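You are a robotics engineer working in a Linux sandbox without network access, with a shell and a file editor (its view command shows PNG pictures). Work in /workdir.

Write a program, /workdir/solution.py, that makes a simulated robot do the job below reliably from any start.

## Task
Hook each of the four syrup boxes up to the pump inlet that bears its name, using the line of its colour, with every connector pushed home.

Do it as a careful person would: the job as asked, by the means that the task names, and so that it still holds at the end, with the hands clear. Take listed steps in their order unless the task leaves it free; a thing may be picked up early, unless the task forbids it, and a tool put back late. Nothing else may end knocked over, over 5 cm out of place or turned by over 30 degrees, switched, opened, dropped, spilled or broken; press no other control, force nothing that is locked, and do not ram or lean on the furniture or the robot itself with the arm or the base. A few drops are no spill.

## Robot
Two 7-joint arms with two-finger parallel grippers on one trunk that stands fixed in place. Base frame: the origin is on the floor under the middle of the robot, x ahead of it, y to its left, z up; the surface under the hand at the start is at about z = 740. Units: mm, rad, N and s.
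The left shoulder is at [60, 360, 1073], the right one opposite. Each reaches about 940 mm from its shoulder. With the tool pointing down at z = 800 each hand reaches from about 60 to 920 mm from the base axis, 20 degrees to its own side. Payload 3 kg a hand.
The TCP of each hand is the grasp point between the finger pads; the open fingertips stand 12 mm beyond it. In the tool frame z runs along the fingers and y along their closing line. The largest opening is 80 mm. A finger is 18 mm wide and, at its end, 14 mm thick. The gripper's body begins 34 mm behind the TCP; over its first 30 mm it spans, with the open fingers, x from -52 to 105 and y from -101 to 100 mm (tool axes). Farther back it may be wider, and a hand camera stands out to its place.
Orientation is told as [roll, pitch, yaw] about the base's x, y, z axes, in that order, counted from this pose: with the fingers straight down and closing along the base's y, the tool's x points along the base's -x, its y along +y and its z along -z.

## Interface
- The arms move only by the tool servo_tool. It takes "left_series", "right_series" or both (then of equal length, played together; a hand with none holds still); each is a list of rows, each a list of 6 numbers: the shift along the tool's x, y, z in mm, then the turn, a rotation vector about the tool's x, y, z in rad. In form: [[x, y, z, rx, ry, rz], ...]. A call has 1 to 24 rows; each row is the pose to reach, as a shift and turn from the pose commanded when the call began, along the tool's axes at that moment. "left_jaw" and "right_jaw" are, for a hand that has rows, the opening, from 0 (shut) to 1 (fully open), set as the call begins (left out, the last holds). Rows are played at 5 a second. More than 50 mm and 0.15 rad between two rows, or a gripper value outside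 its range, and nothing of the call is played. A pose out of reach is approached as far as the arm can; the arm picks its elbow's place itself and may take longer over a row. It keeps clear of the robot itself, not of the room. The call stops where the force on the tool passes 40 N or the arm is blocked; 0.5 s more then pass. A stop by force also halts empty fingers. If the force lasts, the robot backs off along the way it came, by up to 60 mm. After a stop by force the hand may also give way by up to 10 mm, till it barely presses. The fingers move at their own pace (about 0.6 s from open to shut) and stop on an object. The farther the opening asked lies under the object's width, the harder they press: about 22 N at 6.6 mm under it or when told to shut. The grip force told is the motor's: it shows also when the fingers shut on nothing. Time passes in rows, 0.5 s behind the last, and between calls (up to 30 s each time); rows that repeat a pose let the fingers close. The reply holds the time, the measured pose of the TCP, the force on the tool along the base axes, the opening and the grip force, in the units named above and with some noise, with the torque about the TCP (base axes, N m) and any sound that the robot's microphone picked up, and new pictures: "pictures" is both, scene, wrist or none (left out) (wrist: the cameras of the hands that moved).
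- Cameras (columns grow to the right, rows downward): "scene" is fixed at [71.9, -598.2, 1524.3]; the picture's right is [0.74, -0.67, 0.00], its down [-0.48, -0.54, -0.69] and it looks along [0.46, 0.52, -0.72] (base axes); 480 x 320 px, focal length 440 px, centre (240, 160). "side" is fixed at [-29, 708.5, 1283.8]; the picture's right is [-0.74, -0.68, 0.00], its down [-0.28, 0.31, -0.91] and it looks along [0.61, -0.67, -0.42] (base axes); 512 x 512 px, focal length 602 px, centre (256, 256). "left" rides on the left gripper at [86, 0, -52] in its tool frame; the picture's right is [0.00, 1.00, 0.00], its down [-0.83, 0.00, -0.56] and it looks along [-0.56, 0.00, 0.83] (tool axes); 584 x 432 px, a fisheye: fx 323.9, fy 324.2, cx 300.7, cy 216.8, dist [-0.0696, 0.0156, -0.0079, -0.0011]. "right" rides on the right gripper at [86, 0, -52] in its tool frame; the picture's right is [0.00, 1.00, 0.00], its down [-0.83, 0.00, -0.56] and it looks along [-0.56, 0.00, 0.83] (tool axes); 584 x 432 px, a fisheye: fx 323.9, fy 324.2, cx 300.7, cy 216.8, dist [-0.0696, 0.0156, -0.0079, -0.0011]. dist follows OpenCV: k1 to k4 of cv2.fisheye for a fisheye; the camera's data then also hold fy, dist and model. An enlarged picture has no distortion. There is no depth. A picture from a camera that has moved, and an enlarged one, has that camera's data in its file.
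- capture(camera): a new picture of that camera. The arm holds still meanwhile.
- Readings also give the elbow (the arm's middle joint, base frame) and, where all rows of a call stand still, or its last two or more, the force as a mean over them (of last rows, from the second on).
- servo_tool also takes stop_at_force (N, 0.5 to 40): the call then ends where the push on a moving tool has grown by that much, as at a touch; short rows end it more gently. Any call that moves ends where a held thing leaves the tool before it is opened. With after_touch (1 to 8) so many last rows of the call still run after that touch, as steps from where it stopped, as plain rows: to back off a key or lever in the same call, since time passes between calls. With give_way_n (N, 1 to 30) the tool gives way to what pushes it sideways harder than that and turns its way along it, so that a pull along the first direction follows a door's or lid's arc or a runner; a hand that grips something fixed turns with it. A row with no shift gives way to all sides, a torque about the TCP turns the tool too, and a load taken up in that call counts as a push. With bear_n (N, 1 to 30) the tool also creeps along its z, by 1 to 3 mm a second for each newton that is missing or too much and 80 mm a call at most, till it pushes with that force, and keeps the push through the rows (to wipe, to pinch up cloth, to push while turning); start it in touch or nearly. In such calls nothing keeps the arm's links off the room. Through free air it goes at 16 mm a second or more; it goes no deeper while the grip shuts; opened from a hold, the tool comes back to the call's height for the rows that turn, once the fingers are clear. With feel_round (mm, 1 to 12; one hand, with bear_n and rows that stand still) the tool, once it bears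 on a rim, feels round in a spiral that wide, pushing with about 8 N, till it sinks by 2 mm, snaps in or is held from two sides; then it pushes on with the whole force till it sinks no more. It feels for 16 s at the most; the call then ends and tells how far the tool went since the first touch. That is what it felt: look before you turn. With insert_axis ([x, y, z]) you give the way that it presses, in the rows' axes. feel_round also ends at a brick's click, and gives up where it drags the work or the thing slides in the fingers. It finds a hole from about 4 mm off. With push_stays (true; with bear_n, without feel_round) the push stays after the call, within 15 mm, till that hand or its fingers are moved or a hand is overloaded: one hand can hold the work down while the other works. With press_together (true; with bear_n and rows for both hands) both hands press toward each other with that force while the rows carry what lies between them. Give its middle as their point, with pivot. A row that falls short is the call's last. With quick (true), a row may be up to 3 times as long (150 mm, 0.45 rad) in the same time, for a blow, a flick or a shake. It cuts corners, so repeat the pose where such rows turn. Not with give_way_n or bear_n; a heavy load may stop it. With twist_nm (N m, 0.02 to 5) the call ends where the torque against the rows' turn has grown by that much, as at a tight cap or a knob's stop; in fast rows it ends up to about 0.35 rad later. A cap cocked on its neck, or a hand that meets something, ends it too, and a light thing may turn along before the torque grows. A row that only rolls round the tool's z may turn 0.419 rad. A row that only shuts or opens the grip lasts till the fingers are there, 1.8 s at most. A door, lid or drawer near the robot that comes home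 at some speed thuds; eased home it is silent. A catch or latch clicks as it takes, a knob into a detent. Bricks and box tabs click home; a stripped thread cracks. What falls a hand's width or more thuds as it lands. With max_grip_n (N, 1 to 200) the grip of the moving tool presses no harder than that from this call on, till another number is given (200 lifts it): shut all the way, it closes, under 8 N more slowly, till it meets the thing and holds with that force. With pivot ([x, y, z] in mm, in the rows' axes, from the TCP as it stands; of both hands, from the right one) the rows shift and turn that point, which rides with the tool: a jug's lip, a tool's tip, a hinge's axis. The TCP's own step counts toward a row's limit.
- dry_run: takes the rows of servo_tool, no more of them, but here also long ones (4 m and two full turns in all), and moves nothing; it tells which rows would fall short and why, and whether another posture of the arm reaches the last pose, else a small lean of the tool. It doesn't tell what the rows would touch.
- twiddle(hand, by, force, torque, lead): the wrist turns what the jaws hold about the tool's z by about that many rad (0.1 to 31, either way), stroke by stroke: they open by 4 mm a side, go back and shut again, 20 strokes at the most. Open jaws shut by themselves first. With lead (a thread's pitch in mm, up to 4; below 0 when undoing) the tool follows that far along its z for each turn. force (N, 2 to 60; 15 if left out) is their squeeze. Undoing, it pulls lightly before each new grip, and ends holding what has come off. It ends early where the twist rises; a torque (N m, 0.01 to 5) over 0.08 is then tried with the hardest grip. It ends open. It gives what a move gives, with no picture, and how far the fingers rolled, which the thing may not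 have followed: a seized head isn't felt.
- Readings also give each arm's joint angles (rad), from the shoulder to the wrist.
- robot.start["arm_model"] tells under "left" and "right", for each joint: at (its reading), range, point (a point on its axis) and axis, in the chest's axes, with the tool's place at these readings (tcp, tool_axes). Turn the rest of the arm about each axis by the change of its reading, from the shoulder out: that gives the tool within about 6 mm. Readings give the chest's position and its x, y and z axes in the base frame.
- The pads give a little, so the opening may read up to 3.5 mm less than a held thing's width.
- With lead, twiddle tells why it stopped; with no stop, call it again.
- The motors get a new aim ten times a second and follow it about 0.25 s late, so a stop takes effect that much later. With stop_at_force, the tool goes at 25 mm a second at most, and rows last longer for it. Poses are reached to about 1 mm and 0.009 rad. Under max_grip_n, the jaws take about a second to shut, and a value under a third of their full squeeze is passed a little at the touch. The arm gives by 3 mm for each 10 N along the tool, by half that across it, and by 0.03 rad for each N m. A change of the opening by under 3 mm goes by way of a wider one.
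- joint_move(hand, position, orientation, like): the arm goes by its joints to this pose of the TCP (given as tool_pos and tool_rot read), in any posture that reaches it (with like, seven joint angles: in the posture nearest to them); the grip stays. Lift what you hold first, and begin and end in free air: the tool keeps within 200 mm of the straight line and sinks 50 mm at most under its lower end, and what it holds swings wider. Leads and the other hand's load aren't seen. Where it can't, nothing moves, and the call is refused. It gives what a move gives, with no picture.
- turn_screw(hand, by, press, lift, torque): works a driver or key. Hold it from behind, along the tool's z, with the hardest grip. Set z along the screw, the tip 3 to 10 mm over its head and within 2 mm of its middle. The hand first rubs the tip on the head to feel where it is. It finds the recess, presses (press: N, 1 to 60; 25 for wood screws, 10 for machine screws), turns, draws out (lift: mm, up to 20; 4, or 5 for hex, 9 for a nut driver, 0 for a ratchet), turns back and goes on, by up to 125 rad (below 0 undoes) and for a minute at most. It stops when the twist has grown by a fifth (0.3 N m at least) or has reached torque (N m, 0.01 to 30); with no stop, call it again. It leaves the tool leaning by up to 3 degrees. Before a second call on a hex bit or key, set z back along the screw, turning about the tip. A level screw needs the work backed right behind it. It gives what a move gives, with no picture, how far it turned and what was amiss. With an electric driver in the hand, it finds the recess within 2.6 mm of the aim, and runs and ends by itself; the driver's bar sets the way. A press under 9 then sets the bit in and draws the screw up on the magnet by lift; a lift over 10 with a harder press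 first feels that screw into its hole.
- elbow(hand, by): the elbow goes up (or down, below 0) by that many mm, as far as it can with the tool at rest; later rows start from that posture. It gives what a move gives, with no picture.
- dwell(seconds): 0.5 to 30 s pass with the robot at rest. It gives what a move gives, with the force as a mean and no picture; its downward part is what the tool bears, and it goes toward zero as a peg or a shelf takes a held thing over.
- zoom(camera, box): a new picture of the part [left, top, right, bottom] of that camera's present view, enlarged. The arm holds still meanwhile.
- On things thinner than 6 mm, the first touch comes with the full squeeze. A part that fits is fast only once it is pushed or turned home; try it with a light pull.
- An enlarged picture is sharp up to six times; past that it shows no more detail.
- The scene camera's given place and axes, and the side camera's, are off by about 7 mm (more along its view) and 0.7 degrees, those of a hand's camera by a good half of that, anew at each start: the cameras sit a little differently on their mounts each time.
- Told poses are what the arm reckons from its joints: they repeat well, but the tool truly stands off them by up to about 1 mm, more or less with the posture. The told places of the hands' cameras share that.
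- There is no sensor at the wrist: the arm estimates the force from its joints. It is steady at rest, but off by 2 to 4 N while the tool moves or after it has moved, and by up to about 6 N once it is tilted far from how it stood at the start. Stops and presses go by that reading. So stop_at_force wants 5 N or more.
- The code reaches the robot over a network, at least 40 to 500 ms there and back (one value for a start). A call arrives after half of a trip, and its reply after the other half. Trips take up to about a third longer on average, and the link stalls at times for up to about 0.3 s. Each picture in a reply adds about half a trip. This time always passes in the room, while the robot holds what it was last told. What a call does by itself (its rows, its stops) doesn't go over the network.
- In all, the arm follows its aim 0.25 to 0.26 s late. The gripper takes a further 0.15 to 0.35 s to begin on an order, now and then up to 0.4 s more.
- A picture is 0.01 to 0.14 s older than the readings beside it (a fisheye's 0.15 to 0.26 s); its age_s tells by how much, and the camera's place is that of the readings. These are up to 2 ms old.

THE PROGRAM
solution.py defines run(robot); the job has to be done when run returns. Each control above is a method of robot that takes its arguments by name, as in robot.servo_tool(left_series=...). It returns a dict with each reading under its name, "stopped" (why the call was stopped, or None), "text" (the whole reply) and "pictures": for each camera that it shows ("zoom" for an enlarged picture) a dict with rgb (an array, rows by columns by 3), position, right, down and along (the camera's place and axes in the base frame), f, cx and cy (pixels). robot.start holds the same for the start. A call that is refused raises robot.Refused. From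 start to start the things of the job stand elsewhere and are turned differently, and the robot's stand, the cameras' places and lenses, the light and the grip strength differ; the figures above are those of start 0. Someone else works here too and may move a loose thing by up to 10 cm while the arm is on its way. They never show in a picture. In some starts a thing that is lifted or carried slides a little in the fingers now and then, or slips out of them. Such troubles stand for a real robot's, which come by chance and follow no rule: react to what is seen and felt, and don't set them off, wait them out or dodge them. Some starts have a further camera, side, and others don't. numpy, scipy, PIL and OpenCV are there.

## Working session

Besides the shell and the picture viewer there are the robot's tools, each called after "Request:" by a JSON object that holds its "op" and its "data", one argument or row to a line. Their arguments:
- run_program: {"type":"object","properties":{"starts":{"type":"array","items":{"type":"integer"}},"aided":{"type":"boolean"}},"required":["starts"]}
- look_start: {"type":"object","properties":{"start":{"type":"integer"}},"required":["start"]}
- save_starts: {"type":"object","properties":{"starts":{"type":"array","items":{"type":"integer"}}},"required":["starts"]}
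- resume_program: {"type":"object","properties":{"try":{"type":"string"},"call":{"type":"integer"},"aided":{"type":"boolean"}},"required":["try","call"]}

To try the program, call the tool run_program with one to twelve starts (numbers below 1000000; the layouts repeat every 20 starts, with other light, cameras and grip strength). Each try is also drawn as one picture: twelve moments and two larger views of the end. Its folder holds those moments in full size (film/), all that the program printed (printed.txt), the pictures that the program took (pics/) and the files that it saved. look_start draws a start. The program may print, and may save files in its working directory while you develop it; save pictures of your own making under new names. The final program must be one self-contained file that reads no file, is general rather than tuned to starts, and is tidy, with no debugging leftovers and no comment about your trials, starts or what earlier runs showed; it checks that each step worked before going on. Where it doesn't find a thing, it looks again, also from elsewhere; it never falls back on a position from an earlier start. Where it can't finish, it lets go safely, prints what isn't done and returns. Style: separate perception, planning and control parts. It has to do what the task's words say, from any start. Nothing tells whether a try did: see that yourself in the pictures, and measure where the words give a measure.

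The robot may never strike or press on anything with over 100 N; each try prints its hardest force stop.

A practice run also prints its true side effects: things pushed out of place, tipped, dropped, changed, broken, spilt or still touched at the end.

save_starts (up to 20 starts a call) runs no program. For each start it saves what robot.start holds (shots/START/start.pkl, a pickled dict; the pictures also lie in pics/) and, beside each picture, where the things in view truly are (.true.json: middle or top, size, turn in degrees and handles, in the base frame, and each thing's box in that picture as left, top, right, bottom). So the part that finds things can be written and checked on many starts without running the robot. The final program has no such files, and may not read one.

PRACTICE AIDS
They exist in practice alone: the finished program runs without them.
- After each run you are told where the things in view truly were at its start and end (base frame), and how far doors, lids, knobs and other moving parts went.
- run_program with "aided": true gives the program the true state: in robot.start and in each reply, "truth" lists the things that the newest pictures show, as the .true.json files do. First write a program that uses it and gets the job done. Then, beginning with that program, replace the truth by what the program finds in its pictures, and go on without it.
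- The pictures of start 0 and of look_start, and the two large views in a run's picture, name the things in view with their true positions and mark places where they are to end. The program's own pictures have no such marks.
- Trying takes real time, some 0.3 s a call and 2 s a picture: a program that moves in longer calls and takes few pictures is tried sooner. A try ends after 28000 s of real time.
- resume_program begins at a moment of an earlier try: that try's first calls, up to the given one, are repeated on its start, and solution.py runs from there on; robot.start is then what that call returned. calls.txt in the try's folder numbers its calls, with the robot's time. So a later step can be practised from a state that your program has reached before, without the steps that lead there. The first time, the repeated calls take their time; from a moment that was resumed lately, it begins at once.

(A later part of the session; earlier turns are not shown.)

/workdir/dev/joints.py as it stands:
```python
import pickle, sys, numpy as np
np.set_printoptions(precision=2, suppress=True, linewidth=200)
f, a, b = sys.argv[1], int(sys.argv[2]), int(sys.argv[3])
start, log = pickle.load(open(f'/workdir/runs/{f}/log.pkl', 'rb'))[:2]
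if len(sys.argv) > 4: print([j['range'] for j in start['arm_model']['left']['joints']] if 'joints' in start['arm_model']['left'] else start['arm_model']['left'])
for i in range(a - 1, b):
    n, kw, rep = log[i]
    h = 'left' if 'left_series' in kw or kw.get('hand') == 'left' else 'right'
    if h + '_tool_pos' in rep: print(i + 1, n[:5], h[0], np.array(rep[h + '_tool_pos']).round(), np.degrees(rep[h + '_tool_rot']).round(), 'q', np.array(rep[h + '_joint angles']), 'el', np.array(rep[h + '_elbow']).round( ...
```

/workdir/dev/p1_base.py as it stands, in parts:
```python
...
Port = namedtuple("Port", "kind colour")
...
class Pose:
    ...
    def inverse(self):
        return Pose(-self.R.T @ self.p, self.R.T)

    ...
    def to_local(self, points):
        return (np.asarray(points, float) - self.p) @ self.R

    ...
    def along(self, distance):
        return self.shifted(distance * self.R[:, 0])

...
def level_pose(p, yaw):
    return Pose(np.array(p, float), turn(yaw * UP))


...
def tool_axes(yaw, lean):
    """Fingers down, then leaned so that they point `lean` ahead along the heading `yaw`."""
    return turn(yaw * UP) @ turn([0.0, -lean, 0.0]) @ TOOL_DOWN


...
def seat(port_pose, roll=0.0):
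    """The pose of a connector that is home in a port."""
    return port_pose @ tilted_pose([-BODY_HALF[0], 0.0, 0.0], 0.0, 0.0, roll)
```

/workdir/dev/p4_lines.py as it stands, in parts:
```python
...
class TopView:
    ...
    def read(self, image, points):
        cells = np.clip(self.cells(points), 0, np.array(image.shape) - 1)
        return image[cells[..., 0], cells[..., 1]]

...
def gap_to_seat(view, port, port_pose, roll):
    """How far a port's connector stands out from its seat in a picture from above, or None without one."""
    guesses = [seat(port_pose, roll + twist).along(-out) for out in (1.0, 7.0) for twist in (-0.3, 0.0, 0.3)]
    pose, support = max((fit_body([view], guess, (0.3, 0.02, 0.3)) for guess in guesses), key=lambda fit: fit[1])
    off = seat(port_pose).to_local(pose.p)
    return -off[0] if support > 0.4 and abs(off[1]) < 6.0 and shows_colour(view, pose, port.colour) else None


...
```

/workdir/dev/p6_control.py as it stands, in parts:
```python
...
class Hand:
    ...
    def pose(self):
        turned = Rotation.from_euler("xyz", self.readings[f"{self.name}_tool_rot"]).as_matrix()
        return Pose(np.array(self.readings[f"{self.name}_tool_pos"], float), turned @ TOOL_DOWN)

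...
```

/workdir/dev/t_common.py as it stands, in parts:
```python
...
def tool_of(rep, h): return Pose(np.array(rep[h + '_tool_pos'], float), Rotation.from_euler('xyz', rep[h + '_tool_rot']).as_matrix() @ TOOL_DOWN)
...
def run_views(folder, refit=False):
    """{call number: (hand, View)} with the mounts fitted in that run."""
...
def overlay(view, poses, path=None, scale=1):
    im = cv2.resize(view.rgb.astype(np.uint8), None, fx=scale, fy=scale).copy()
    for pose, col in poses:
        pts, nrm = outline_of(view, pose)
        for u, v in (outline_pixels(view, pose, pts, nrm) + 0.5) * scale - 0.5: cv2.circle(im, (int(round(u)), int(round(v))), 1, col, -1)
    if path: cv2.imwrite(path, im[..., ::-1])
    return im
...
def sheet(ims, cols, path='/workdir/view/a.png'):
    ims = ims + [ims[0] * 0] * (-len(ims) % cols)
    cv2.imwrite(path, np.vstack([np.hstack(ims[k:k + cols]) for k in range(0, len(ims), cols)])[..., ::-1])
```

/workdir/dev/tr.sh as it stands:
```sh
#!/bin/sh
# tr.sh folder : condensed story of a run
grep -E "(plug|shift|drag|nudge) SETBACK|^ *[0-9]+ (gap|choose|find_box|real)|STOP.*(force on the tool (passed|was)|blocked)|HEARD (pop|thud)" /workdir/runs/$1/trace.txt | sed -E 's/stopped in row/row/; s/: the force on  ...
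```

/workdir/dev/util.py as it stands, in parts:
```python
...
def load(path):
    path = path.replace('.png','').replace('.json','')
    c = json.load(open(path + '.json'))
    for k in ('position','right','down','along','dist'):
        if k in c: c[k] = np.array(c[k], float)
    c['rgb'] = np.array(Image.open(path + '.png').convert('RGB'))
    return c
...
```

View /workdir/view/a.png

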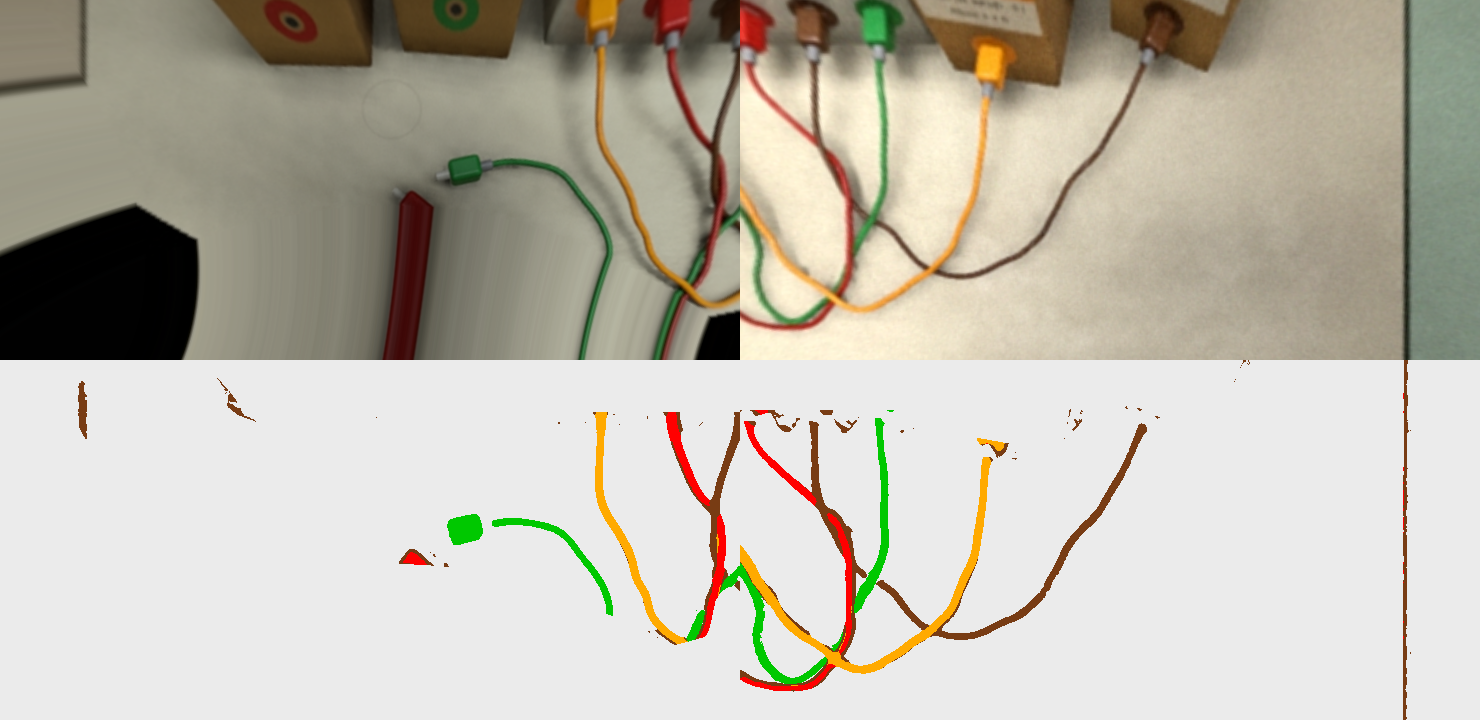

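```bash
cd /workdir && python3 dev/joints.py 015_start21 428 446 | cut -c1-150; dev/tr.sh 015_start20; echo; dev/tr.sh 015_start37
```

```text
429 servo l [458. 411. 788.] [  0. -20. -15.] q [ 0.79  0.41 -0.73  2.6   1.96  0.34 -2.04] el [ 227.  268. 1338.] 
430 servo l [457. 412. 776.] [  0. -20. -15.] q [ 0.79  0.46 -0.72  2.58  2.01  0.37 -2.08] el [ 237.  260. 1329.] 
431 servo l [457. 411. 768.] [  0. -20. -15.] q [ 0.78  0.49 -0.71  2.57  2.04  0.39 -2.09] el [ 243.  254. 1322.] 
432 servo l [457. 411. 768.] [  0. -20. -15.] q [ 0.78  0.5  -0.72  2.57  2.05  0.39 -2.1 ] el [ 243.  254. 1321.] 
434 servo l [388. 286. 777.] [  0. -20.  -9.] q [ 1.17  0.39 -0.68  2.66  2.54  0.18 -2.11] el [ 177.  215. 1341.] 
435 servo l [388. 285. 770.] [  0. -20.  -9.] q [ 1.17  0.42 -0.67  2.65  2.54  0.21 -2.11] el [ 180.  207. 1335.] stopped in row 7 (left hand): 
436 servo l [388. 286. 770.] [  0. -20.  -9.] q [ 1.17  0.42 -0.67  2.65  2.54  0.21 -2.11] el [ 180.  207. 1335.] 
437 servo l [388. 286. 984.] [  0. -20.  -9.] q [ 1.1  -0.34 -0.64  2.58  2.57 -0.57 -2.4 ] el [  85.  420. 1393.] 
438 servo l [ 388.  285. 1003.] [  0. -20.  -9.] q [ 0.67 -0.29 -0.31  2.52  2.86 -0.57 -2.73] el [  64.  389. 1398.] 
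439 servo l [ 387.  286. 1004.] [ -0. -20.  -9.] q [ 0.66 -0.3  -0.31  2.52  2.85 -0.57 -2.73] el [  61.  391. 1398.] 
440 servo l [ 389.  285. 1004.] [ -0. -20.  -9.] q [ 0.67 -0.29 -0.31  2.52  2.85 -0.57 -2.73] el [  63.  390. 1398.] 
441 servo l [ 388.  285. 1004.] [ -0. -20.  -9.] q [ 0.67 -0.29 -0.31  2.52  2.85 -0.57 -2.73] el [  63.  390. 1398.] 
442 servo l [ 389.  286. 1003.] [ -0. -20.  -9.] q [ 0.67 -0.29 -0.32  2.52  2.85 -0.57 -2.73] el [  63.  391. 1398.] 
446 servo l [ 389.  286. 1004.] [ -0. -20.  -9.] q [ 0.67 -0.3  -0.32  2.52  2.85 -0.57 -2.73] el [  62.  391. 1398.] 
 31 choose  -> [right Plug(pump:green green P(572 -184 y-90)) lean-27 -0.70)]
 33 plug SETBACK the hand has no room at the green connector
 39 choose  -> [right Shift(pump:green green P(571 -186 y-92)) pinch-80,0 P(557 -144 y-97))]
 60 choose  -> [right Plug(pump:green green P(557 -143 y-96)) lean-27 -0.70)]
 88 gap  -> 1.40
 94 choose  -> [left Plug(pump:orange orange P(383 193 y99)) lean-31 0.00)]
119 gap  -> 0.69
125 choose  -> [right Shift(pump:red red P(543 -231 y-81)) pinch-90,-10 P(501 -245 y-89))]
148 choose  -> [right Plug(pump:red red P(498 -246 y-87)) lean-23 0.00)]
173 gap  -> -1.98
183 choose  -> [left Plug(pump:brown brown P(494 221 y93)) lean-23 0.00)]
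208 gap  -> 0.70
217 choose  -> [right Plug(box:orange orange P(477 -375 y-78)) lean-23 0.00)]
242 gap  -> -0.85
248 choose  -> [right Plug(box:brown brown P(532 -403 y-84)) lean-27 0.00)]
279 gap  -> None
321 choose  -> [left Shift(box:green green P(605 410 y78)) pinch90,-10 P(549 396 y89))]
349 find_box box:brown P(665 -365 789 y1) -> P(670 -365 y1)
353 choose  -> [left Plug(box:green green P(550 398 y90)) lean-23 0.00)]
376 gap  -> 1.83
382 choose  -> [left Plug(box:red red P(457 347 y78)) lean-23 0.00)]
408 gap  -> 1.29
428 choose  -> [left Shift(box:brown brown P(337 573 y-171)) pinch-90,-10 P(393 461 y-145))]
430 shift SETBACK the brown connector is not where it was
440 choose  -> [right Plug(box:brown brown P(340 -23 y-87)) lean-27 0.00)]
442 plug SETBACK the brown connector is not where it was
449 choose  -> [None None]
457 find_box box:green P(642 173 789 y10) -> P(642 173 789 y9)
462 find_box box:brown P(670 -365 y1) -> P(670 -365 y1)
467 find_box box:orange P(633 -212 789 y-1) -> P(638 -212 789 y-1)
471 choose  -> [right Plug(box:brown brown P(655 -380 y-6)) lean-23 0.00)]
473 plug SETBACK the brown connector lies otherwise than it seemed to
479 choose  -> [right Plug(box:brown brown P(338 -211 y-90)) lean-23 0.00)]
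481 plug SETBACK the brown connector is not where it was
486 choose  -> [None None]
494 find_box box:green P(642 173 789 y9) -> P(641 173 789 y10)
499 find_box box:brown P(670 -365 y1) -> P(671 -365 y2)
503 choose  -> [right Drag(box:brown brown P(656 -380 y-6)) P(529 -188 753 y100 p0 r180) P(448 -149 756 y100 p0 r180))]
512 drag SETBACK the right hand was row 3 (right hand)
518 choose  -> [None None]
526 find_box box:green P(641 173 789 y10) -> P(641 173 789 y9)
531 find_box box:brown P(671 -365 y2) -> P(670 -359 y0)
535 choose  -> [right Drag(box:brown brown P(653 -373 y-15)) P(517 -194 753 y112 p0 r180) P(434 -158 756 y112 p0 r180))]
542   servo r t1071 n5 {'stop_at_force': 15.0} p [ 434 -158  766.1] r [  0.    0.  -66.9] F [0 0 0.4] w 4 HEARD pop 
550 choose  -> [None None]
558 find_box box:green P(641 173 789 y9) -> P(641 173 789 y10)
563 find_box box:brown P(670 -359 y0) -> P(669 -359 y-0)
568 find_box box:orange P(638 -212 789 y-1) -> P(638 -212 789 y-1)
572 choose  -> [right Drag(box:brown brown P(653 -373 y-15)) P(511 -180 753 y99 p0 r180) P(429 -143 756 y99 p0 r180))]
581 drag SETBACK the right hand was row 3 (right hand)
589 find_box box:brown P(669 -359 y-0) -> P(667 -348 y-4)
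593 choose  -> [right Plug(box:brown brown P(339 -180 y90)) lean-31 0.00)]
595 plug SETBACK the brown connector is not where it was
600 choose  -> [None None]
608 find_box box:green P(641 173 789 y10) -> P(641 173 789 y10)
612 choose  -> [right Plug(box:brown brown P(653 -362 y1)) lean-31 0.00)]
614 plug SETBACK the brown connector lies otherwise than it seemed to
619 choose  -> [None None]
627 find_box box:green P(641 173 789 y10) -> P(641 173 789 y9)
632 find_box box:brown P(667 -348 y-4) -> P(667 -347 y-5)
636 choose  -> [right Drag(box:brown brown P(650 -357 y-18)) P(494 -168 753 y102 p0 r180) P(411 -133 756 y102 p0 r180))]
645 drag SETBACK the right hand was row 4 (right hand)
653 find_box box:brown P(667 -347 y-5) -> P(660 -321 y-13)
656 choose  -> [None None]
664 find_box box:green P(641 173 789 y9) -> P(641 173 789 y10)
669 find_box box:orange P(638 -212 789 y-1) -> P(638 -212 789 y-1)
672 choose  -> [None None]
680 find_box box:green P(641 173 789 y10) -> P(642 173 789 y9)
683 choose  -> [None None]
691 find_box box:green P(642 173 789 y9) -> P(641 173 789 y9)
696 find_box box:brown P(660 -321 y-13) -> P(660 -321 y-13)
701 find_box box:red P(678 358 789 y1) -> P(677 358 789 y1)
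706 find_box box:orange P(638 -212 789 y-1) -> P(638 -212 789 y-1)
709 choose  -> [None None]
713 real 2115 s, cpu 64 s

 33 choose  -> [left Plug(pump:brown brown P(366 354 y90)) lean-23 0.00)]
 60 gap  -> 0.93
 70 choose  -> [right Plug(pump:red red P(343 -314 y-87)) lean-27 0.00)]
 96 gap  -> 0.76
104 choose  -> [right Shift(pump:green green P(488 -148 y-90)) pinch-100,-33 P(376 -162 y-108))]
118 shift SETBACK the right hand was row 4 (right hand)
128 find_box box:green P(503 311 y-11) -> P(503 307 y-11)
132 choose  -> [right Plug(pump:green green P(402 -144 y-99)) lean-15 0.00)]
161 gap  -> 1.31
168 find_box box:green P(503 307 y-11) -> P(504 295 y-7)
172 choose  -> [left Shift(pump:orange orange P(252 401 y93)) pinch90,30 P(350 415 y75))]
193 choose  -> [left Shift(pump:orange orange P(353 413 y75)) pinch90,10 P(395 427 y68))]
214 choose  -> [left Plug(pump:orange orange P(397 426 y66)) lean-27 0.00)]
240 gap  -> 1.33
246 choose  -> [right Plug(box:orange orange P(265 -120 y-72)) lean-23 -0.35)]
271 gap  -> 1.06
277 choose  -> [right Shift(box:brown brown P(398 -316 y-66)) pinch-90,-10 P(384 -246 y-60))]
299 choose  -> [right Plug(box:brown brown P(387 -252 y-30)) lean-23 -0.44)]
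325 gap  -> 1.58
331 choose  -> [left Shift(box:red red P(343 261 y54)) pinch90,10 P(371 219 y43))]
353 choose  -> [left Shift(box:green green P(479 418 y87)) pinch90,-10 P(395 446 y101))]
375 find_box box:green P(504 295 y-7) -> P(501 337 y-21)
379 choose  -> [left Shift(box:green green P(403 445 y123)) pinch90,-10 P(347 417 y134))]
406 find_box box:green P(501 337 y-21) -> P(506 343 790 y-22)
411 choose  -> [None None]
422 find_box box:green P(506 343 790 y-22) -> P(500 342 790 y-23)
427 find_box box:brown P(470 -273 y-1) -> P(470 -273 y-1)
431 choose  -> [left Shift(box:green green P(351 418 y141)) pinch90,10 P(323 418 y144))]
446 shift SETBACK the left hand was row 2 (left hand)
453 choose  -> [left Plug(box:red red P(371 218 y30)) lean-23 -0.44)]
481 plug SETBACK the left hand has no way to go
487 choose  -> [left Plug(box:red red P(385 174 y12)) lean-27 -0.52)]
516 plug SETBACK the left hand has no way to go
522 choose  -> [left Plug(box:red red P(415 242 y21)) lean-23 -0.44)]
549 gap  -> -0.33
555 choose  -> [left Plug(box:green green P(346 419 y141)) lean-19 -0.09)]
576 plug SETBACK the left hand was row 2 (left hand)
583 find_box box:green P(500 342 790 y-23) -> P(495 365 y-30)
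593 choose  -> [left Shift(box:green green P(304 407 y153)) pinch90,20 P(318 393 y154))]
620 choose  -> [left Shift(box:green green P(302 401 y156)) pinch90,30 P(316 415 y152))]
655 choose  -> [None None]
663 find_box box:green P(495 365 y-30) -> P(496 364 y-30)
668 find_box box:brown P(470 -273 y-1) -> P(470 -273 y-1)
673 find_box box:red P(525 454 789 y14) -> P(527 453 789 y14)
702 choose  -> [None None]
728 choose  -> [None None]
736 find_box box:green P(496 364 y-30) -> P(495 364 y-30)
741 find_box box:brown P(470 -273 y-1) -> P(469 -273 y-1)
746 find_box box:red P(527 453 789 y14) -> P(526 454 y15)
751 find_box box:orange P(519 -127 790 y1) -> P(518 -127 790 y0)
754 choose  -> [None None]
758 real 2252 s, cpu 62 s
```

```bash
cd /workdir && awk '$1>=262 && $1<=292' runs/015_start20/trace.txt | cut -c1-170; cd dev; cat > t39.py <<'EOF'
exec(open('/workdir/dev/t38.py').read().split("if __name__")[0])
f='015_start20'; V=run_views(f)
ims=[]
for c in [k for k in sorted(V) if 260<=k<=280]:
    h,v=V[c]; face=level_pose([665.5,-365.7,790],np.radians(1))
    print(c, gap_to_seat(v, Port('box','brown'), face, 0.0), gap_to_seat(v, Port('box','brown'), face.along(5.5), 0.0))
    ims.append(cv2.resize(overlay(v,[(seat(face.along(5.5)),(255,0,0))]),(420,420)))
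sheet(ims,3)
EOF
python3 t39.py
```

```text
262   dry right every row is in reach
263   servo r t589 n21 {'stop_at_force': 15.0} p [ 570.7 -368.4  865.6] r [ -0.3 -27.1   1.8] F [ 0.6  1.3 -0.1] w 8.9  
264   zoom {'camera': 'right', 'box': [236, 195, 365, 324]} TRUE brown [ 602. -367.  861.] y1
264 push_home P(649.7 -365.8 789.5 y1.8 p0.0 r0) tool P(620.5 -366.7 795.1 y-178.2 p-27.0 r180)
265   servo r t594 n2 {'stop_at_force': 12.0} p [ 593.9 -367.7  795.6] r [  0.1 -26.8   1.6] F [-1.2  0.2  0. ] w 8.9  
266   servo r t595 n2 {'stop_at_force': 12.0} p [ 602.2 -367.2  794.4] r [  0.4 -27.1   1.9] F [-1.3  1.   0.5] w 8.9  
267   servo r t599 n3 {'bear_n': 13.0, 'feel_round': 8.0} p [ 622.5 -366.1  794.9] r [ -0.1 -26.5   1.8] F [ 0.   0.6 -0.6] w 8.9  STOP stopped in row 3 (right hand): it 
268   servo r t601 n6 {'stop_at_force': 14.0} p [ 622.7 -366.4  795.1] r [ -0.2 -26.4   1.9] F [-10.    0.    1.4] w 8.9  
269   servo r t603 n6 {'stop_at_force': 18.0} p [ 624.4 -366.3  794.8] r [ -0.2 -26.2   1.9] F [-13.8  -1.    1.2] w 8.9 HEARD snap 
270   servo r t605 n3 {'right_jaw': 0.28} p [ 624.4 -366.3  794.8] r [ -0.2 -26.2   1.9] F [-0.2  0.4 -0.1] w 21.9  
271   servo r t608 n5 {'stop_at_force': 15.0} p [ 624.5 -366.1  824.8] r [ -0.2 -26.2   1.9] F [ 0.4  1.  -0.1] w 21.9  
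272   servo r t609 n5  p [ 623.  -366.3  919.6] r [ -0.4 -26.8   1.9] F [-0.8 -0.1 -0.6] w 21.9  
273   servo r t610 n2  p [ 622.1 -367.1  928.9] r [ -0.1 -27.2   1.8] F [0.  1.1 0.1] w 21.9  
274   servo r t611 n5 {'stop_at_force': 15.0} p [ 622.1 -366.9  928.8] r [ -0.5 -27.5   2.6] F [-0.6  0.5  0.5] w 21.9  
275   servo r t612 n5 {'stop_at_force': 15.0} p [ 622.2 -367.1  928.9] r [ -0.5 -27.5   2.5] F [-0.7  0.6  0.6] w 21.9  
276   servo r t613 n9 {'stop_at_force': 15.0, 'right_jaw': 1.0} p [ 622.2 -367.5  929.9] r [ -0.2 -27.3   2.3] F [-0.7  0.  -0.4] w 79.9  
277   zoom {'camera': 'right', 'box': [222, 36, 382, 196]} TRUE brown [ 656. -365.  790.] y2
278   servo r t615 n9 {'stop_at_force': 15.0, 'right_jaw': 1.0} p [ 623.  -366.8  929.7] r [ -0.2 -27.3   2.3] F [-0.6  0.  -1.2] w 79.9  
279   zoom {'camera': 'right', 'box': [220, 35, 382, 196]} TRUE brown [ 656. -365.  790.] y2
279 gap  -> None
279 plug  -> None
280   servo r t617 n2  p [ 621.8 -367.8  937.7] r [ -0.2 -28.    2.3] F [-1.6  0.1 -0.4] w 79.9  
281   servo r t618 n2  p [ 620.  -367.8  947.9] r [ -0.1 -28.8   2.7] F [-0.5  0.1  0.5] w 79.9  
282   servo r t619 n5 {'stop_at_force': 15.0} p [ 620.2 -367.6  947.8] r [ -0.1 -28.8   2.7] F [ 0.5  0.4 -0.1] w 79.9  
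283   servo r t620 n5 {'stop_at_force': 15.0} p [ 621.2 -367.9  946.8] r [  0.  -28.9   2.6] F [0.1 0.1 0.3] w 79.9  
284   servo r t621 n3  p [ 619.7 -368.4  954.8] r [ -0.2 -29.3   3.1] F [-0.8  0.6  0. ] w 79.9  
285   servo r t622 n3  p [ 618.  -368.8  964.4] r [ -0.3 -30.1   3.1] F [-0.9 -0.3  0.3] w 79.9  
286   servo r t623 n5 {'stop_at_force': 15.0} p [ 618.1 -369.6  964.9] r [ -0.3 -30.1   3.2] F [-0.1  0.4 -0.1] w 79.9  
287   servo r t624 n5 {'stop_at_force': 15.0} p [ 618.  -369.7  964.7] r [ -0.3 -30.    3.7] F [0.1 0.4 0.6] w 79.9  
288   servo r t624 n10 {'right_jaw': 1.0} p [ 615.9 -369.4  966.5] r [ -0.3 -30.1   3.7] F [-0.3 -0.2 -0.6] w 79.9  
289   capture {'camera': 'left'} 
290   capture {'camera': 'right'} 
290 scene  -> Scene(green 606 411 y78; brown 338 575 y-171; red 459 355 y78)
291   servo r t627 n3  p [ 614.7 -370.6  974.4] r [  0.  -30.4   3.5] F [-1.   0.2 -0.6] w 79.9  
292   servo r t628 n3  p [ 613.4 -370.1  982.4] r [ -0.1 -31.2   3.6] F [ 0.  -0.2  0.3] w 79.9  
264 None None
277 None None
279 None None
```

View /workdir/view/a.png

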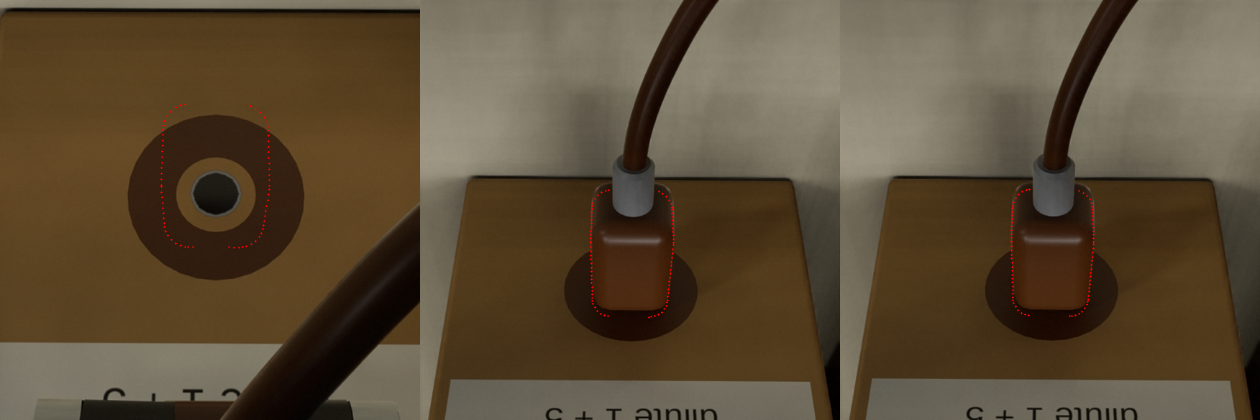

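```bash
cd /workdir/dev && cat > t40.py <<'EOF'
import pickle, sys, numpy as np
for f in sys.argv[1:]:
    start, log = pickle.load(open(f'/workdir/runs/{f}/log.pkl', 'rb'))[:2]
    last = {}
    boxes = {}
    print(f)
    for i, (n, kw, rep) in enumerate(log):
        for t in rep.get('truth') or []:
            if 'box' in t['name']: boxes[t['name'].split()[0]] = t
        for t in rep.get('truth') or []:
            c = np.array(t['centre'])
            if 'connector' in t['name'] and 786 < c[2] < 794 and n == 'capture' or (n == 'zoom' and 'connector' in t['name'] and 786 < c[2] < 794):
                col = t['name'].split()[0]
                b = boxes.get({'red': 'cola', 'green': 'lime', 'brown': 'tea', 'orange': 'orange'}[col])
                kind, d = 'pump', c[0]
                if b:
                    y = np.radians(b['yaw'] + 90); a = np.array([np.cos(y), np.sin(y), 0]); face = np.array(b['centre']) - 85 * a
                    if np.linalg.norm((face - c)[:2]) < 30: kind, d = 'box', round((face - c) @ a)
                l = last.setdefault((kind, col), [])
                if not l or l[-1][1] != d: l.append((i + 1, float(d)))
    for k, v in last.items(): print('  ', k, v)
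print(t)
EOF
python3 t40.py 015_start21 015_start31 015_start24 015_start37 | cut -c1-250
```

```text
015_start21
   ('pump', 'red') [(98, 518.0), (982, 519.0)]
   ('pump', 'brown') [(179, 520.0), (796, 519.0)]
   ('pump', 'green') [(234, 520.0), (765, 517.0)]
   ('pump', 'orange') [(289, 519.0), (722, 518.0), (765, 516.0)]
   ('box', 'brown') [(361, 16.0), (686, 15.0)]
   ('box', 'orange') [(395, 15.0), (765, 16.0)]
   ('box', 'green') [(629, 15.0), (765, 17.0)]
   ('box', 'red') [(660, 15.0)]
015_start31
   ('pump', 'red') [(59, 570.0)]
   ('pump', 'orange') [(91, 570.0)]
   ('pump', 'brown') [(146, 570.0)]
   ('pump', 'green') [(200, 569.0)]
   ('box', 'red') [(235, 15.0)]
   ('box', 'green') [(289, 15.0)]
   ('box', 'brown') [(362, 15.0)]
   ('box', 'orange') [(393, 15.0)]
015_start24
   ('pump', 'orange') [(107, 518.0)]
   ('pump', 'green') [(383, 520.0)]
   ('pump', 'brown') [(514, 519.0)]
   ('pump', 'red') [(589, 519.0)]
   ('box', 'orange') [(623, 17.0)]
   ('box', 'brown') [(805, 15.0)]
015_start37
   ('pump', 'brown') [(60, 519.0)]
   ('pump', 'red') [(96, 519.0)]
   ('pump', 'green') [(161, 519.0)]
   ('pump', 'orange') [(240, 520.0)]
   ('box', 'orange') [(271, 15.0)]
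   ('box', 'brown') [(325, 16.0)]
   ('box', 'red') [(549, 15.0)]
{'name': 'orange syrup box', 'centre': [604.0, -126.0, 835.0], 'size': [110.0, 170.0, 190.0], 'yaw': -89.0, 'tilt': 0, 'foot_top_z': [740.0, 930.0]}
```

```bash
cd /workdir/dev && cat > t41.py <<'EOF'
exec(open('/workdir/dev/t_common.py').read())
np.set_printoptions(precision=1, sign=' ')
num = r'(-?[\d.]+)'
for f in sys.argv[1:]:
    L = open(f'/workdir/runs/{f}/trace.txt').read().split('\n')
    start, log = pickle.load(open(f'/workdir/runs/{f}/log.pkl', 'rb'))[:2]
    for i, l in enumerate(L):
        m = re.match(rf' *(\d+) take_by_collar +-> P\({num} {num} {num} y\S+ p{num}', l)
        if not m: continue
        n = int(m[1]); grasp = Pose(np.array([float(m[k]) for k in (2,3,4)]), tool_axes(0, -np.radians(float(m[5]))))
        h = 'left' if 'left_series' in log[n-1][1] else 'right'
        at_grasp = tool_of(log[n-1][2], h) @ grasp.inverse()
        def nearest(rep, p):
            ts = [t for t in rep.get('truth') or [] if 'connector' in t['name']]
            return min(ts, key=lambda t: np.linalg.norm(np.array(t['centre']) - p)) if ts else None
        before = next(log[k][2] for k in range(n-1, 0, -1) if log[k][0] == 'zoom')
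        t0 = nearest(before, at_grasp.p)
        k = next((k for k in range(n, n+12) if log[k][0] == 'zoom'), None)
        if k is None or 'push_home' not in ''.join(L[i:i+12]): continue
        held = tool_of(log[k-1][2], h) @ grasp.inverse(); t1 = nearest(log[k][2], held.p)
        dy = lambda t, pose: round((t['yaw'] + 90 - np.degrees(pose.yaw) + 90) % 180 - 90)
        print(f[-2:], n, h[0], t1['name'][:3], 'lean', m[5], 'yaw0 %4.0f' % np.degrees(at_grasp.yaw), 'at grasp', at_grasp.to_local(t0['centre']) - [1,0,0], dy(t0, at_grasp), ' at port', held.to_local(t1['centre']) - [1,0,0], dy(t1, held), 'tilt', t1.get('tilt'), 'w', log[k-1][2][h+'_grip_width'], log[k-1][2][h+'_grasp_force'])
EOF
python3 t41.py 015_start24 015_start21 015_start31 015_start37 015_start20
```

```text
24 95 r ora lean -23.0 yaw0   69 at grasp [-2.  -0.7  0.1] 0  at port [ 0.6 -0.2  0.7] 0 tilt 90 w 8.8 42.4
24 187 l bro lean -23.0 yaw0  106 at grasp [ 0.2 -1.2  0.2] 0  at port [ 4.9  1.7 -0. ] 5 tilt 90 w 8.8 41.6
24 226 l bro lean -23.0 yaw0  113 at grasp [-2.2 -1.1  3. ] 0  at port [ 2.1  0.1  3.2] 0 tilt 79 w 8.8 41.8
24 263 l bro lean -27.0 yaw0  113 at grasp [-2.3 -1.3  2. ] 0  at port [ 2.9  0.   4.1] 2 tilt 76 w 8.6 42.0
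24 370 r gre lean -23.0 yaw0 -110 at grasp [-2.   0.1 -0. ] -1  at port [ 0.3  0.1  0. ] 0 tilt 90 w 9.0 42.2
24 500 l bro lean -31.0 yaw0  -93 at grasp [-2.3 -1.4  0.1] 38  at port [ 0.8 -0.4 -0.3] -77 tilt 89 w 8.8 42.1
24 578 r red lean -23.0 yaw0  -87 at grasp [-1.   0.7  0.2] 0  at port [ 0.  -0.7  0.3] 0 tilt 90 w 9.0 41.7
24 612 r ora lean -23.0 yaw0  -77 at grasp [-2.4  0.5  0.1] 1  at port [-0.   0.3 -0. ] 0 tilt 90 w 9.0 42.6
24 791 r bro lean -23.0 yaw0  -98 at grasp [-1.3 -0.1  0.2] 0  at port [ 0.7  0.6  0.6] 0 tilt 92 w 8.8 41.6
21 47 r red lean -23.0 yaw0  -90 at grasp [-1.9 -0.2 -0.2] 0  at port [ 0.5  0.6 -1.3] 0 tilt 90 w 9.0 24.2
21 87 r red lean -23.0 yaw0  -82 at grasp [-1.3 -0.   0.2] 0  at port [ 0.7  0.5 -0.6] 0 tilt 92 w 9.0 23.4
21 164 l bro lean -15.0 yaw0  106 at grasp [-1.1  0.4  0.2] 0  at port [ 0.6 -0.4 -0.3] 0 tilt 92 w 9.3 23.8
21 222 r gre lean -23.0 yaw0  -97 at grasp [-1.3  1.   0.2] 0  at port [ 0.1 -0.3  0.6] -1 tilt 90 w 9.3 24.3
21 277 r ora lean -23.0 yaw0   94 at grasp [ 0.6 -0.2 -0. ] 0  at port [ 0.1  0.3 -0.2] 0 tilt 91 w 9.3 23.7
21 347 l bro lean -19.0 yaw0 -173 at grasp [ 0.  -1.7 -0. ] 0  at port [ 0.5 -0.4  0.2] -1 tilt 90 w 9.3 24.3
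21 383 r ora lean -27.0 yaw0  -71 at grasp [-1.  -0.3  0. ] 0  at port [ 0.4 -0.6  0.2] -1 tilt 90 w 9.3 24.0
21 617 l gre lean -19.0 yaw0   30 at grasp [-2.4  1.  -0. ] 0  at port [ 1.2  0.2 -0.4] 1 tilt 90 w 9.3 24.1
21 648 l red lean -23.0 yaw0   52 at grasp [-2.4  0.9 -0.2] 0  at port [ 1.   0.1  0.4] 0 tilt 91 w 9.0 24.0
21 782 l bro lean -23.0 yaw0   42 at grasp [-2.6 -0.1  0.1] -13  at port [ 0.3  0.  -0.2] -3 tilt 90 w 9.3 23.5
21 970 r red lean -23.0 yaw0  -47 at grasp [-1.4 -0.9 -0. ] -12  at port [ 0.4 -0.5 -0.4] -25 tilt 90 w 9.3 24.3
31 46 r red lean -23.0 yaw0  -95 at grasp [-1.9 -0.3  0.1] 0  at port [ 0.6 -0.4 -0.1] -1 tilt 90 w 8.8 40.9
31 79 l ora lean -23.0 yaw0   91 at grasp [-2.   2.3 -0. ] 0  at port [-0.1 -0.4  0.6] 0 tilt 90 w 8.8 41.2
31 133 l bro lean -23.0 yaw0  110 at grasp [-1.4  2.6  0. ] 0  at port [-0.2 -0.5  1.1] 0 tilt 90 w 9.1 41.1
31 187 r gre lean -23.0 yaw0 -103 at grasp [-2.7  0.3  0. ] 0  at port [ 0.8 -0.5  0.7] -1 tilt 91 w 9.1 41.5
31 222 l red lean -23.0 yaw0   71 at grasp [-1.6  0.7 -0.1] 0  at port [ 0.7 -0.4  0.7] 1 tilt 90 w 9.1 41.0
31 276 l gre lean -23.0 yaw0  101 at grasp [-0.7  1.5 -0. ] 0  at port [ 0.3 -0.5 -0. ] 1 tilt 90 w 9.1 41.1
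31 350 r bro lean -23.0 yaw0 -101 at grasp [-2.6  0.3  1. ] 1  at port [ 0.5 -0.1  0.3] -1 tilt 91 w 9.1 41.2
31 381 r ora lean -23.0 yaw0  -62 at grasp [-1.6 -0.4  0.1] 1  at port [ 1.   0.1  0.3] -1 tilt 91 w 9.1 41.2
37 47 l bro lean -23.0 yaw0   92 at grasp [ 0.2 -1.2 -0. ] 0  at port [ 0.7 -0.2  0.4] 0 tilt 91 w 9.0 43.4
37 82 r red lean -27.0 yaw0  -89 at grasp [-1.3  0.5  0.2] 0  at port [-0.1 -0.2  0.7] 0 tilt 91 w 8.8 42.7
37 147 r gre lean -15.0 yaw0 -100 at grasp [-1.5 -0.2 -0.1] -1  at port [ 0.1  0.5  0.4] 0 tilt 90 w 8.8 43.2
37 226 l ora lean -27.0 yaw0   66 at grasp [ 0.  -0.7 -0.2] 0  at port [-0.1 -0.4 -0.4] 1 tilt 90 w 8.8 42.8
37 259 r ora lean -23.0 yaw0  -72 at grasp [-1.2  1.1  0.2] 0  at port [ 1.   0.   0.9] 0 tilt 91 w 8.8 43.2
37 311 r bro lean -23.0 yaw0  -28 at grasp [-0.2 -0.8  0.1] -1  at port [ 0.7 -0.4  0.6] 0 tilt 90 w 9.0 42.5
37 536 l red lean -23.0 yaw0   23 at grasp [-1.1 -0.3  0. ] 0  at port [ 0.6 -0.8  0. ] -1 tilt 90 w 8.8 42.9
20 72 r gre lean -27.0 yaw0  -96 at grasp [-0.1 -0.6 -0.2] 0  at port [-0.   0.3  0.6] -1 tilt 91 w 8.9 35.0
20 108 l ora lean -31.0 yaw0  100 at grasp [-2.5  1.2  0.1] 0  at port [ 0.3  0.4  0.4] 0 tilt 91 w 8.9 34.6
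20 162 r red lean -23.0 yaw0  -88 at grasp [-0.9 -1.7  0. ] 0  at port [ 0.5  0.9  1.3] -1 tilt 90 w 8.9 34.7
20 195 l bro lean -23.0 yaw0   94 at grasp [-2.4  1.2  0.1] 0  at port [ 0.1  0.5 -0. ] 0 tilt 91 w 8.9 34.9
20 231 r ora lean -23.0 yaw0  -80 at grasp [-0.8 -0.6  0.1] 1  at port [ 0.9  0.8  1.3] 0 tilt 91 w 8.9 34.3
20 261 r bro lean -27.0 yaw0  -83 at grasp [-1.   0.5  0.1] 0  at port [ 1.   0.5  0.9] -1 tilt 90 w 8.9 35.0
20 365 l gre lean -23.0 yaw0   90 at grasp [-2.6  2.   0.2] 0  at port [ 0.6 -0.2  0.2] 0 tilt 90 w 8.9 34.8
20 395 l red lean -23.0 yaw0   78 at grasp [-1.7  1.1  0. ] 0  at port [ 0.   0.7  0.3] 1 tilt 90 w 9.2 35.4
```

```bash
cd /workdir && grep -h "bear_n" runs/015_*/trace.txt | sed -E 's/.*w [0-9.]+ //' | cut -c1-150 | sort | uniq -c; awk '($1>=112 && $1<=119) || ($1>=470 && $1<=482) || ($1>=570 && $1<=577)' runs/015_start37/trace.txt | cut -c1-200
```

```text
      9  
     24 (left hand): it sank and bears again, or is held from two sides; the commanded pose is now th
     26 (right hand): it sank and bears again, or is held from two sides; the commanded pose is now t
112   servo r t294 n2 {'stop_at_force': 12.0} p [ 477.3 -148.8  774.4] r [ -0.4 -33.2  -9.6] F [-1.6  0.2  2.9] w 45.0  
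113   servo r t296 n6 {'stop_at_force': 7.0} p [ 477.  -149.   766.4] r [ -0.3 -33.2  -9.6] F [-2.9  1.3  5. ] w 45.0  
114   servo r t298 n3 {'right_jaw': 0.0} p [ 476.7 -149.1  766.1] r [ -0.2 -33.2  -9.7] F [-4.2  1.1  4.4] w 30.9  
115   dry right every row is in reach
116   servo r t305 n5 {'stop_at_force': 15.0} p [ 389.6 -151.1  797.6] r [  1.3 -33.  -16.9] F [ 0.9  7.9 -1.2] w 30.9  STOP stopped in row 4 (right hand): the force on the tool changed by as much as 
117   servo r t310 n21 {'stop_at_force': 7.0} p [ 389.9 -151.7  766.6] r [  1.3 -33.  -17. ] F [1.3 5.7 0.9] w 30.9  
118   servo r t312 n3 {'right_jaw': 0.56} p [ 389.9 -151.9  767. ] r [  1.6 -33.  -17.1] F [-1.2  0.9  0.7] w 45.0  
118 shift SETBACK the right hand was stopped in row 4 (right hand): the force on the tool changed by as much as was asked
119   servo r t314 n6  p [ 389.5 -152.6  874.3] r [  0.8 -33.  -16.9] F [-0.7  0.6 -0.5] w 45.0  
470   dry left left hand would fall short: row 2, 3, 4, 5 (row 2: joint 4 at its end (1 is at the shoulder); short by 99.0 mm and 0.0 rad; another posture of the arm reaches the last pose)
471   dry left left hand would fall short: row 2, 3 (row 2: the arm would meet the robot's body; short by 162.0 mm and 0.314 rad; another posture of the arm reaches the last pose)
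472   dry left left hand would fall short: row 3, 4, 5 (row 3: joint 2, 4 at its end (1 is at the shoulder); short by 228.0 mm and 0.454 rad; another posture of the arm reaches the last pose)
473   dry left left hand would fall short: row 3, 4, 5 (row 3: joint 2, 4 at its end (1 is at the shoulder); short by 255.0 mm and 0.506 rad; another posture of the arm reaches the last pose)
474   dry left left hand would fall short: row 2, 3, 4, 5 (row 2: joint 2, 4 at its end (1 is at the shoulder); short by 26.0 mm and 0.0 rad; another posture of the arm reaches the last pose)
475   dry left left hand would fall short: row 2, 3, 4, 5 (row 2: joint 2, 4 at its end (1 is at the shoulder); short by 75.0 mm and 0.0 rad; another posture of the arm reaches the last pose)
476   dry left every row is in reach
477   servo l t1086 n4 {'stop_at_force': 15.0} p [358.2 165.5 767. ] r [  0.1 -23.   21.1] F [ 0.9 -1.3 -0.1] w 8.8  
478   servo l t1088 n7 {'stop_at_force': 7.0} p [358.3 165.  757.3] r [  0.2 -23.   21. ] F [0.7 1.3 0.7] w 8.8  
479   servo l t1090 n3 {'left_jaw': 0.28} p [358.2 165.  757.3] r [  0.2 -23.   21. ] F [1.2 1.3 1.2] w 21.8  
480   servo l t1092 n5 {'stop_at_force': 15.0} p [353.5 163.6 786.8] r [  0.2 -23.   21. ] F [ 0.7 -0.9 -1.5] w 21.8  
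481   servo l t1094 n5  p [352.7 164.4 985.7] r [  0.  -23.   21.1] F [1.5 0.3 0.1] w 21.8  
481 plug SETBACK the left hand has no way to go
482   servo l t1096 n2  p [ 352.9  164.3 1059.9] r [  0.1 -23.   21. ] F [ 1.7 -1.  -0.6] w 21.8  
570   servo l t1280 n20 {'stop_at_force': 15.0} p [370.5 396.9 809.8] r [  0.2 -18.7 141. ] F [ 7.7 -4.4 -2.8] w 9.1  STOP stopped in row 2 (left hand): the force on the tool changed by as much as was
571   dry left every row is in reach
572   servo l t1285 n5 {'stop_at_force': 15.0} p [327.  392.1 766.9] r [ -0.3 -19.2 147.8] F [ 4.6 -0.7  1.6] w 9.1  
573   servo l t1288 n8 {'stop_at_force': 7.0} p [327.2 391.7 756. ] r [ -0.3 -19.2 147.8] F [ 1.1 -1.1  0.5] w 9.1  
574   servo l t1289 n3 {'left_jaw': 0.28} p [327.  391.9 756.1] r [ -0.3 -19.2 147.8] F [ 1.5  0.4 -0.1] w 22.1  
575   servo l t1292 n5 {'stop_at_force': 15.0} p [330.1 389.1 786. ] r [ -0.3 -19.2 147.7] F [ 3.3  1.8 -1.6] w 22.1  
576   servo l t1294 n5  p [330.5 389.7 984.5] r [ -0.4 -19.  147.8] F [ 2.9 -0.2 -0.4] w 22.1  
576 plug SETBACK the left hand was stopped in row 2 (left hand): the force on the tool changed by as much as was asked
577   servo l t1295 n2  p [ 331.   389.9 1060.9] r [ -0.4 -19.  147.8] F [ 0.5  0.3 -1.4] w 22.1  
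```

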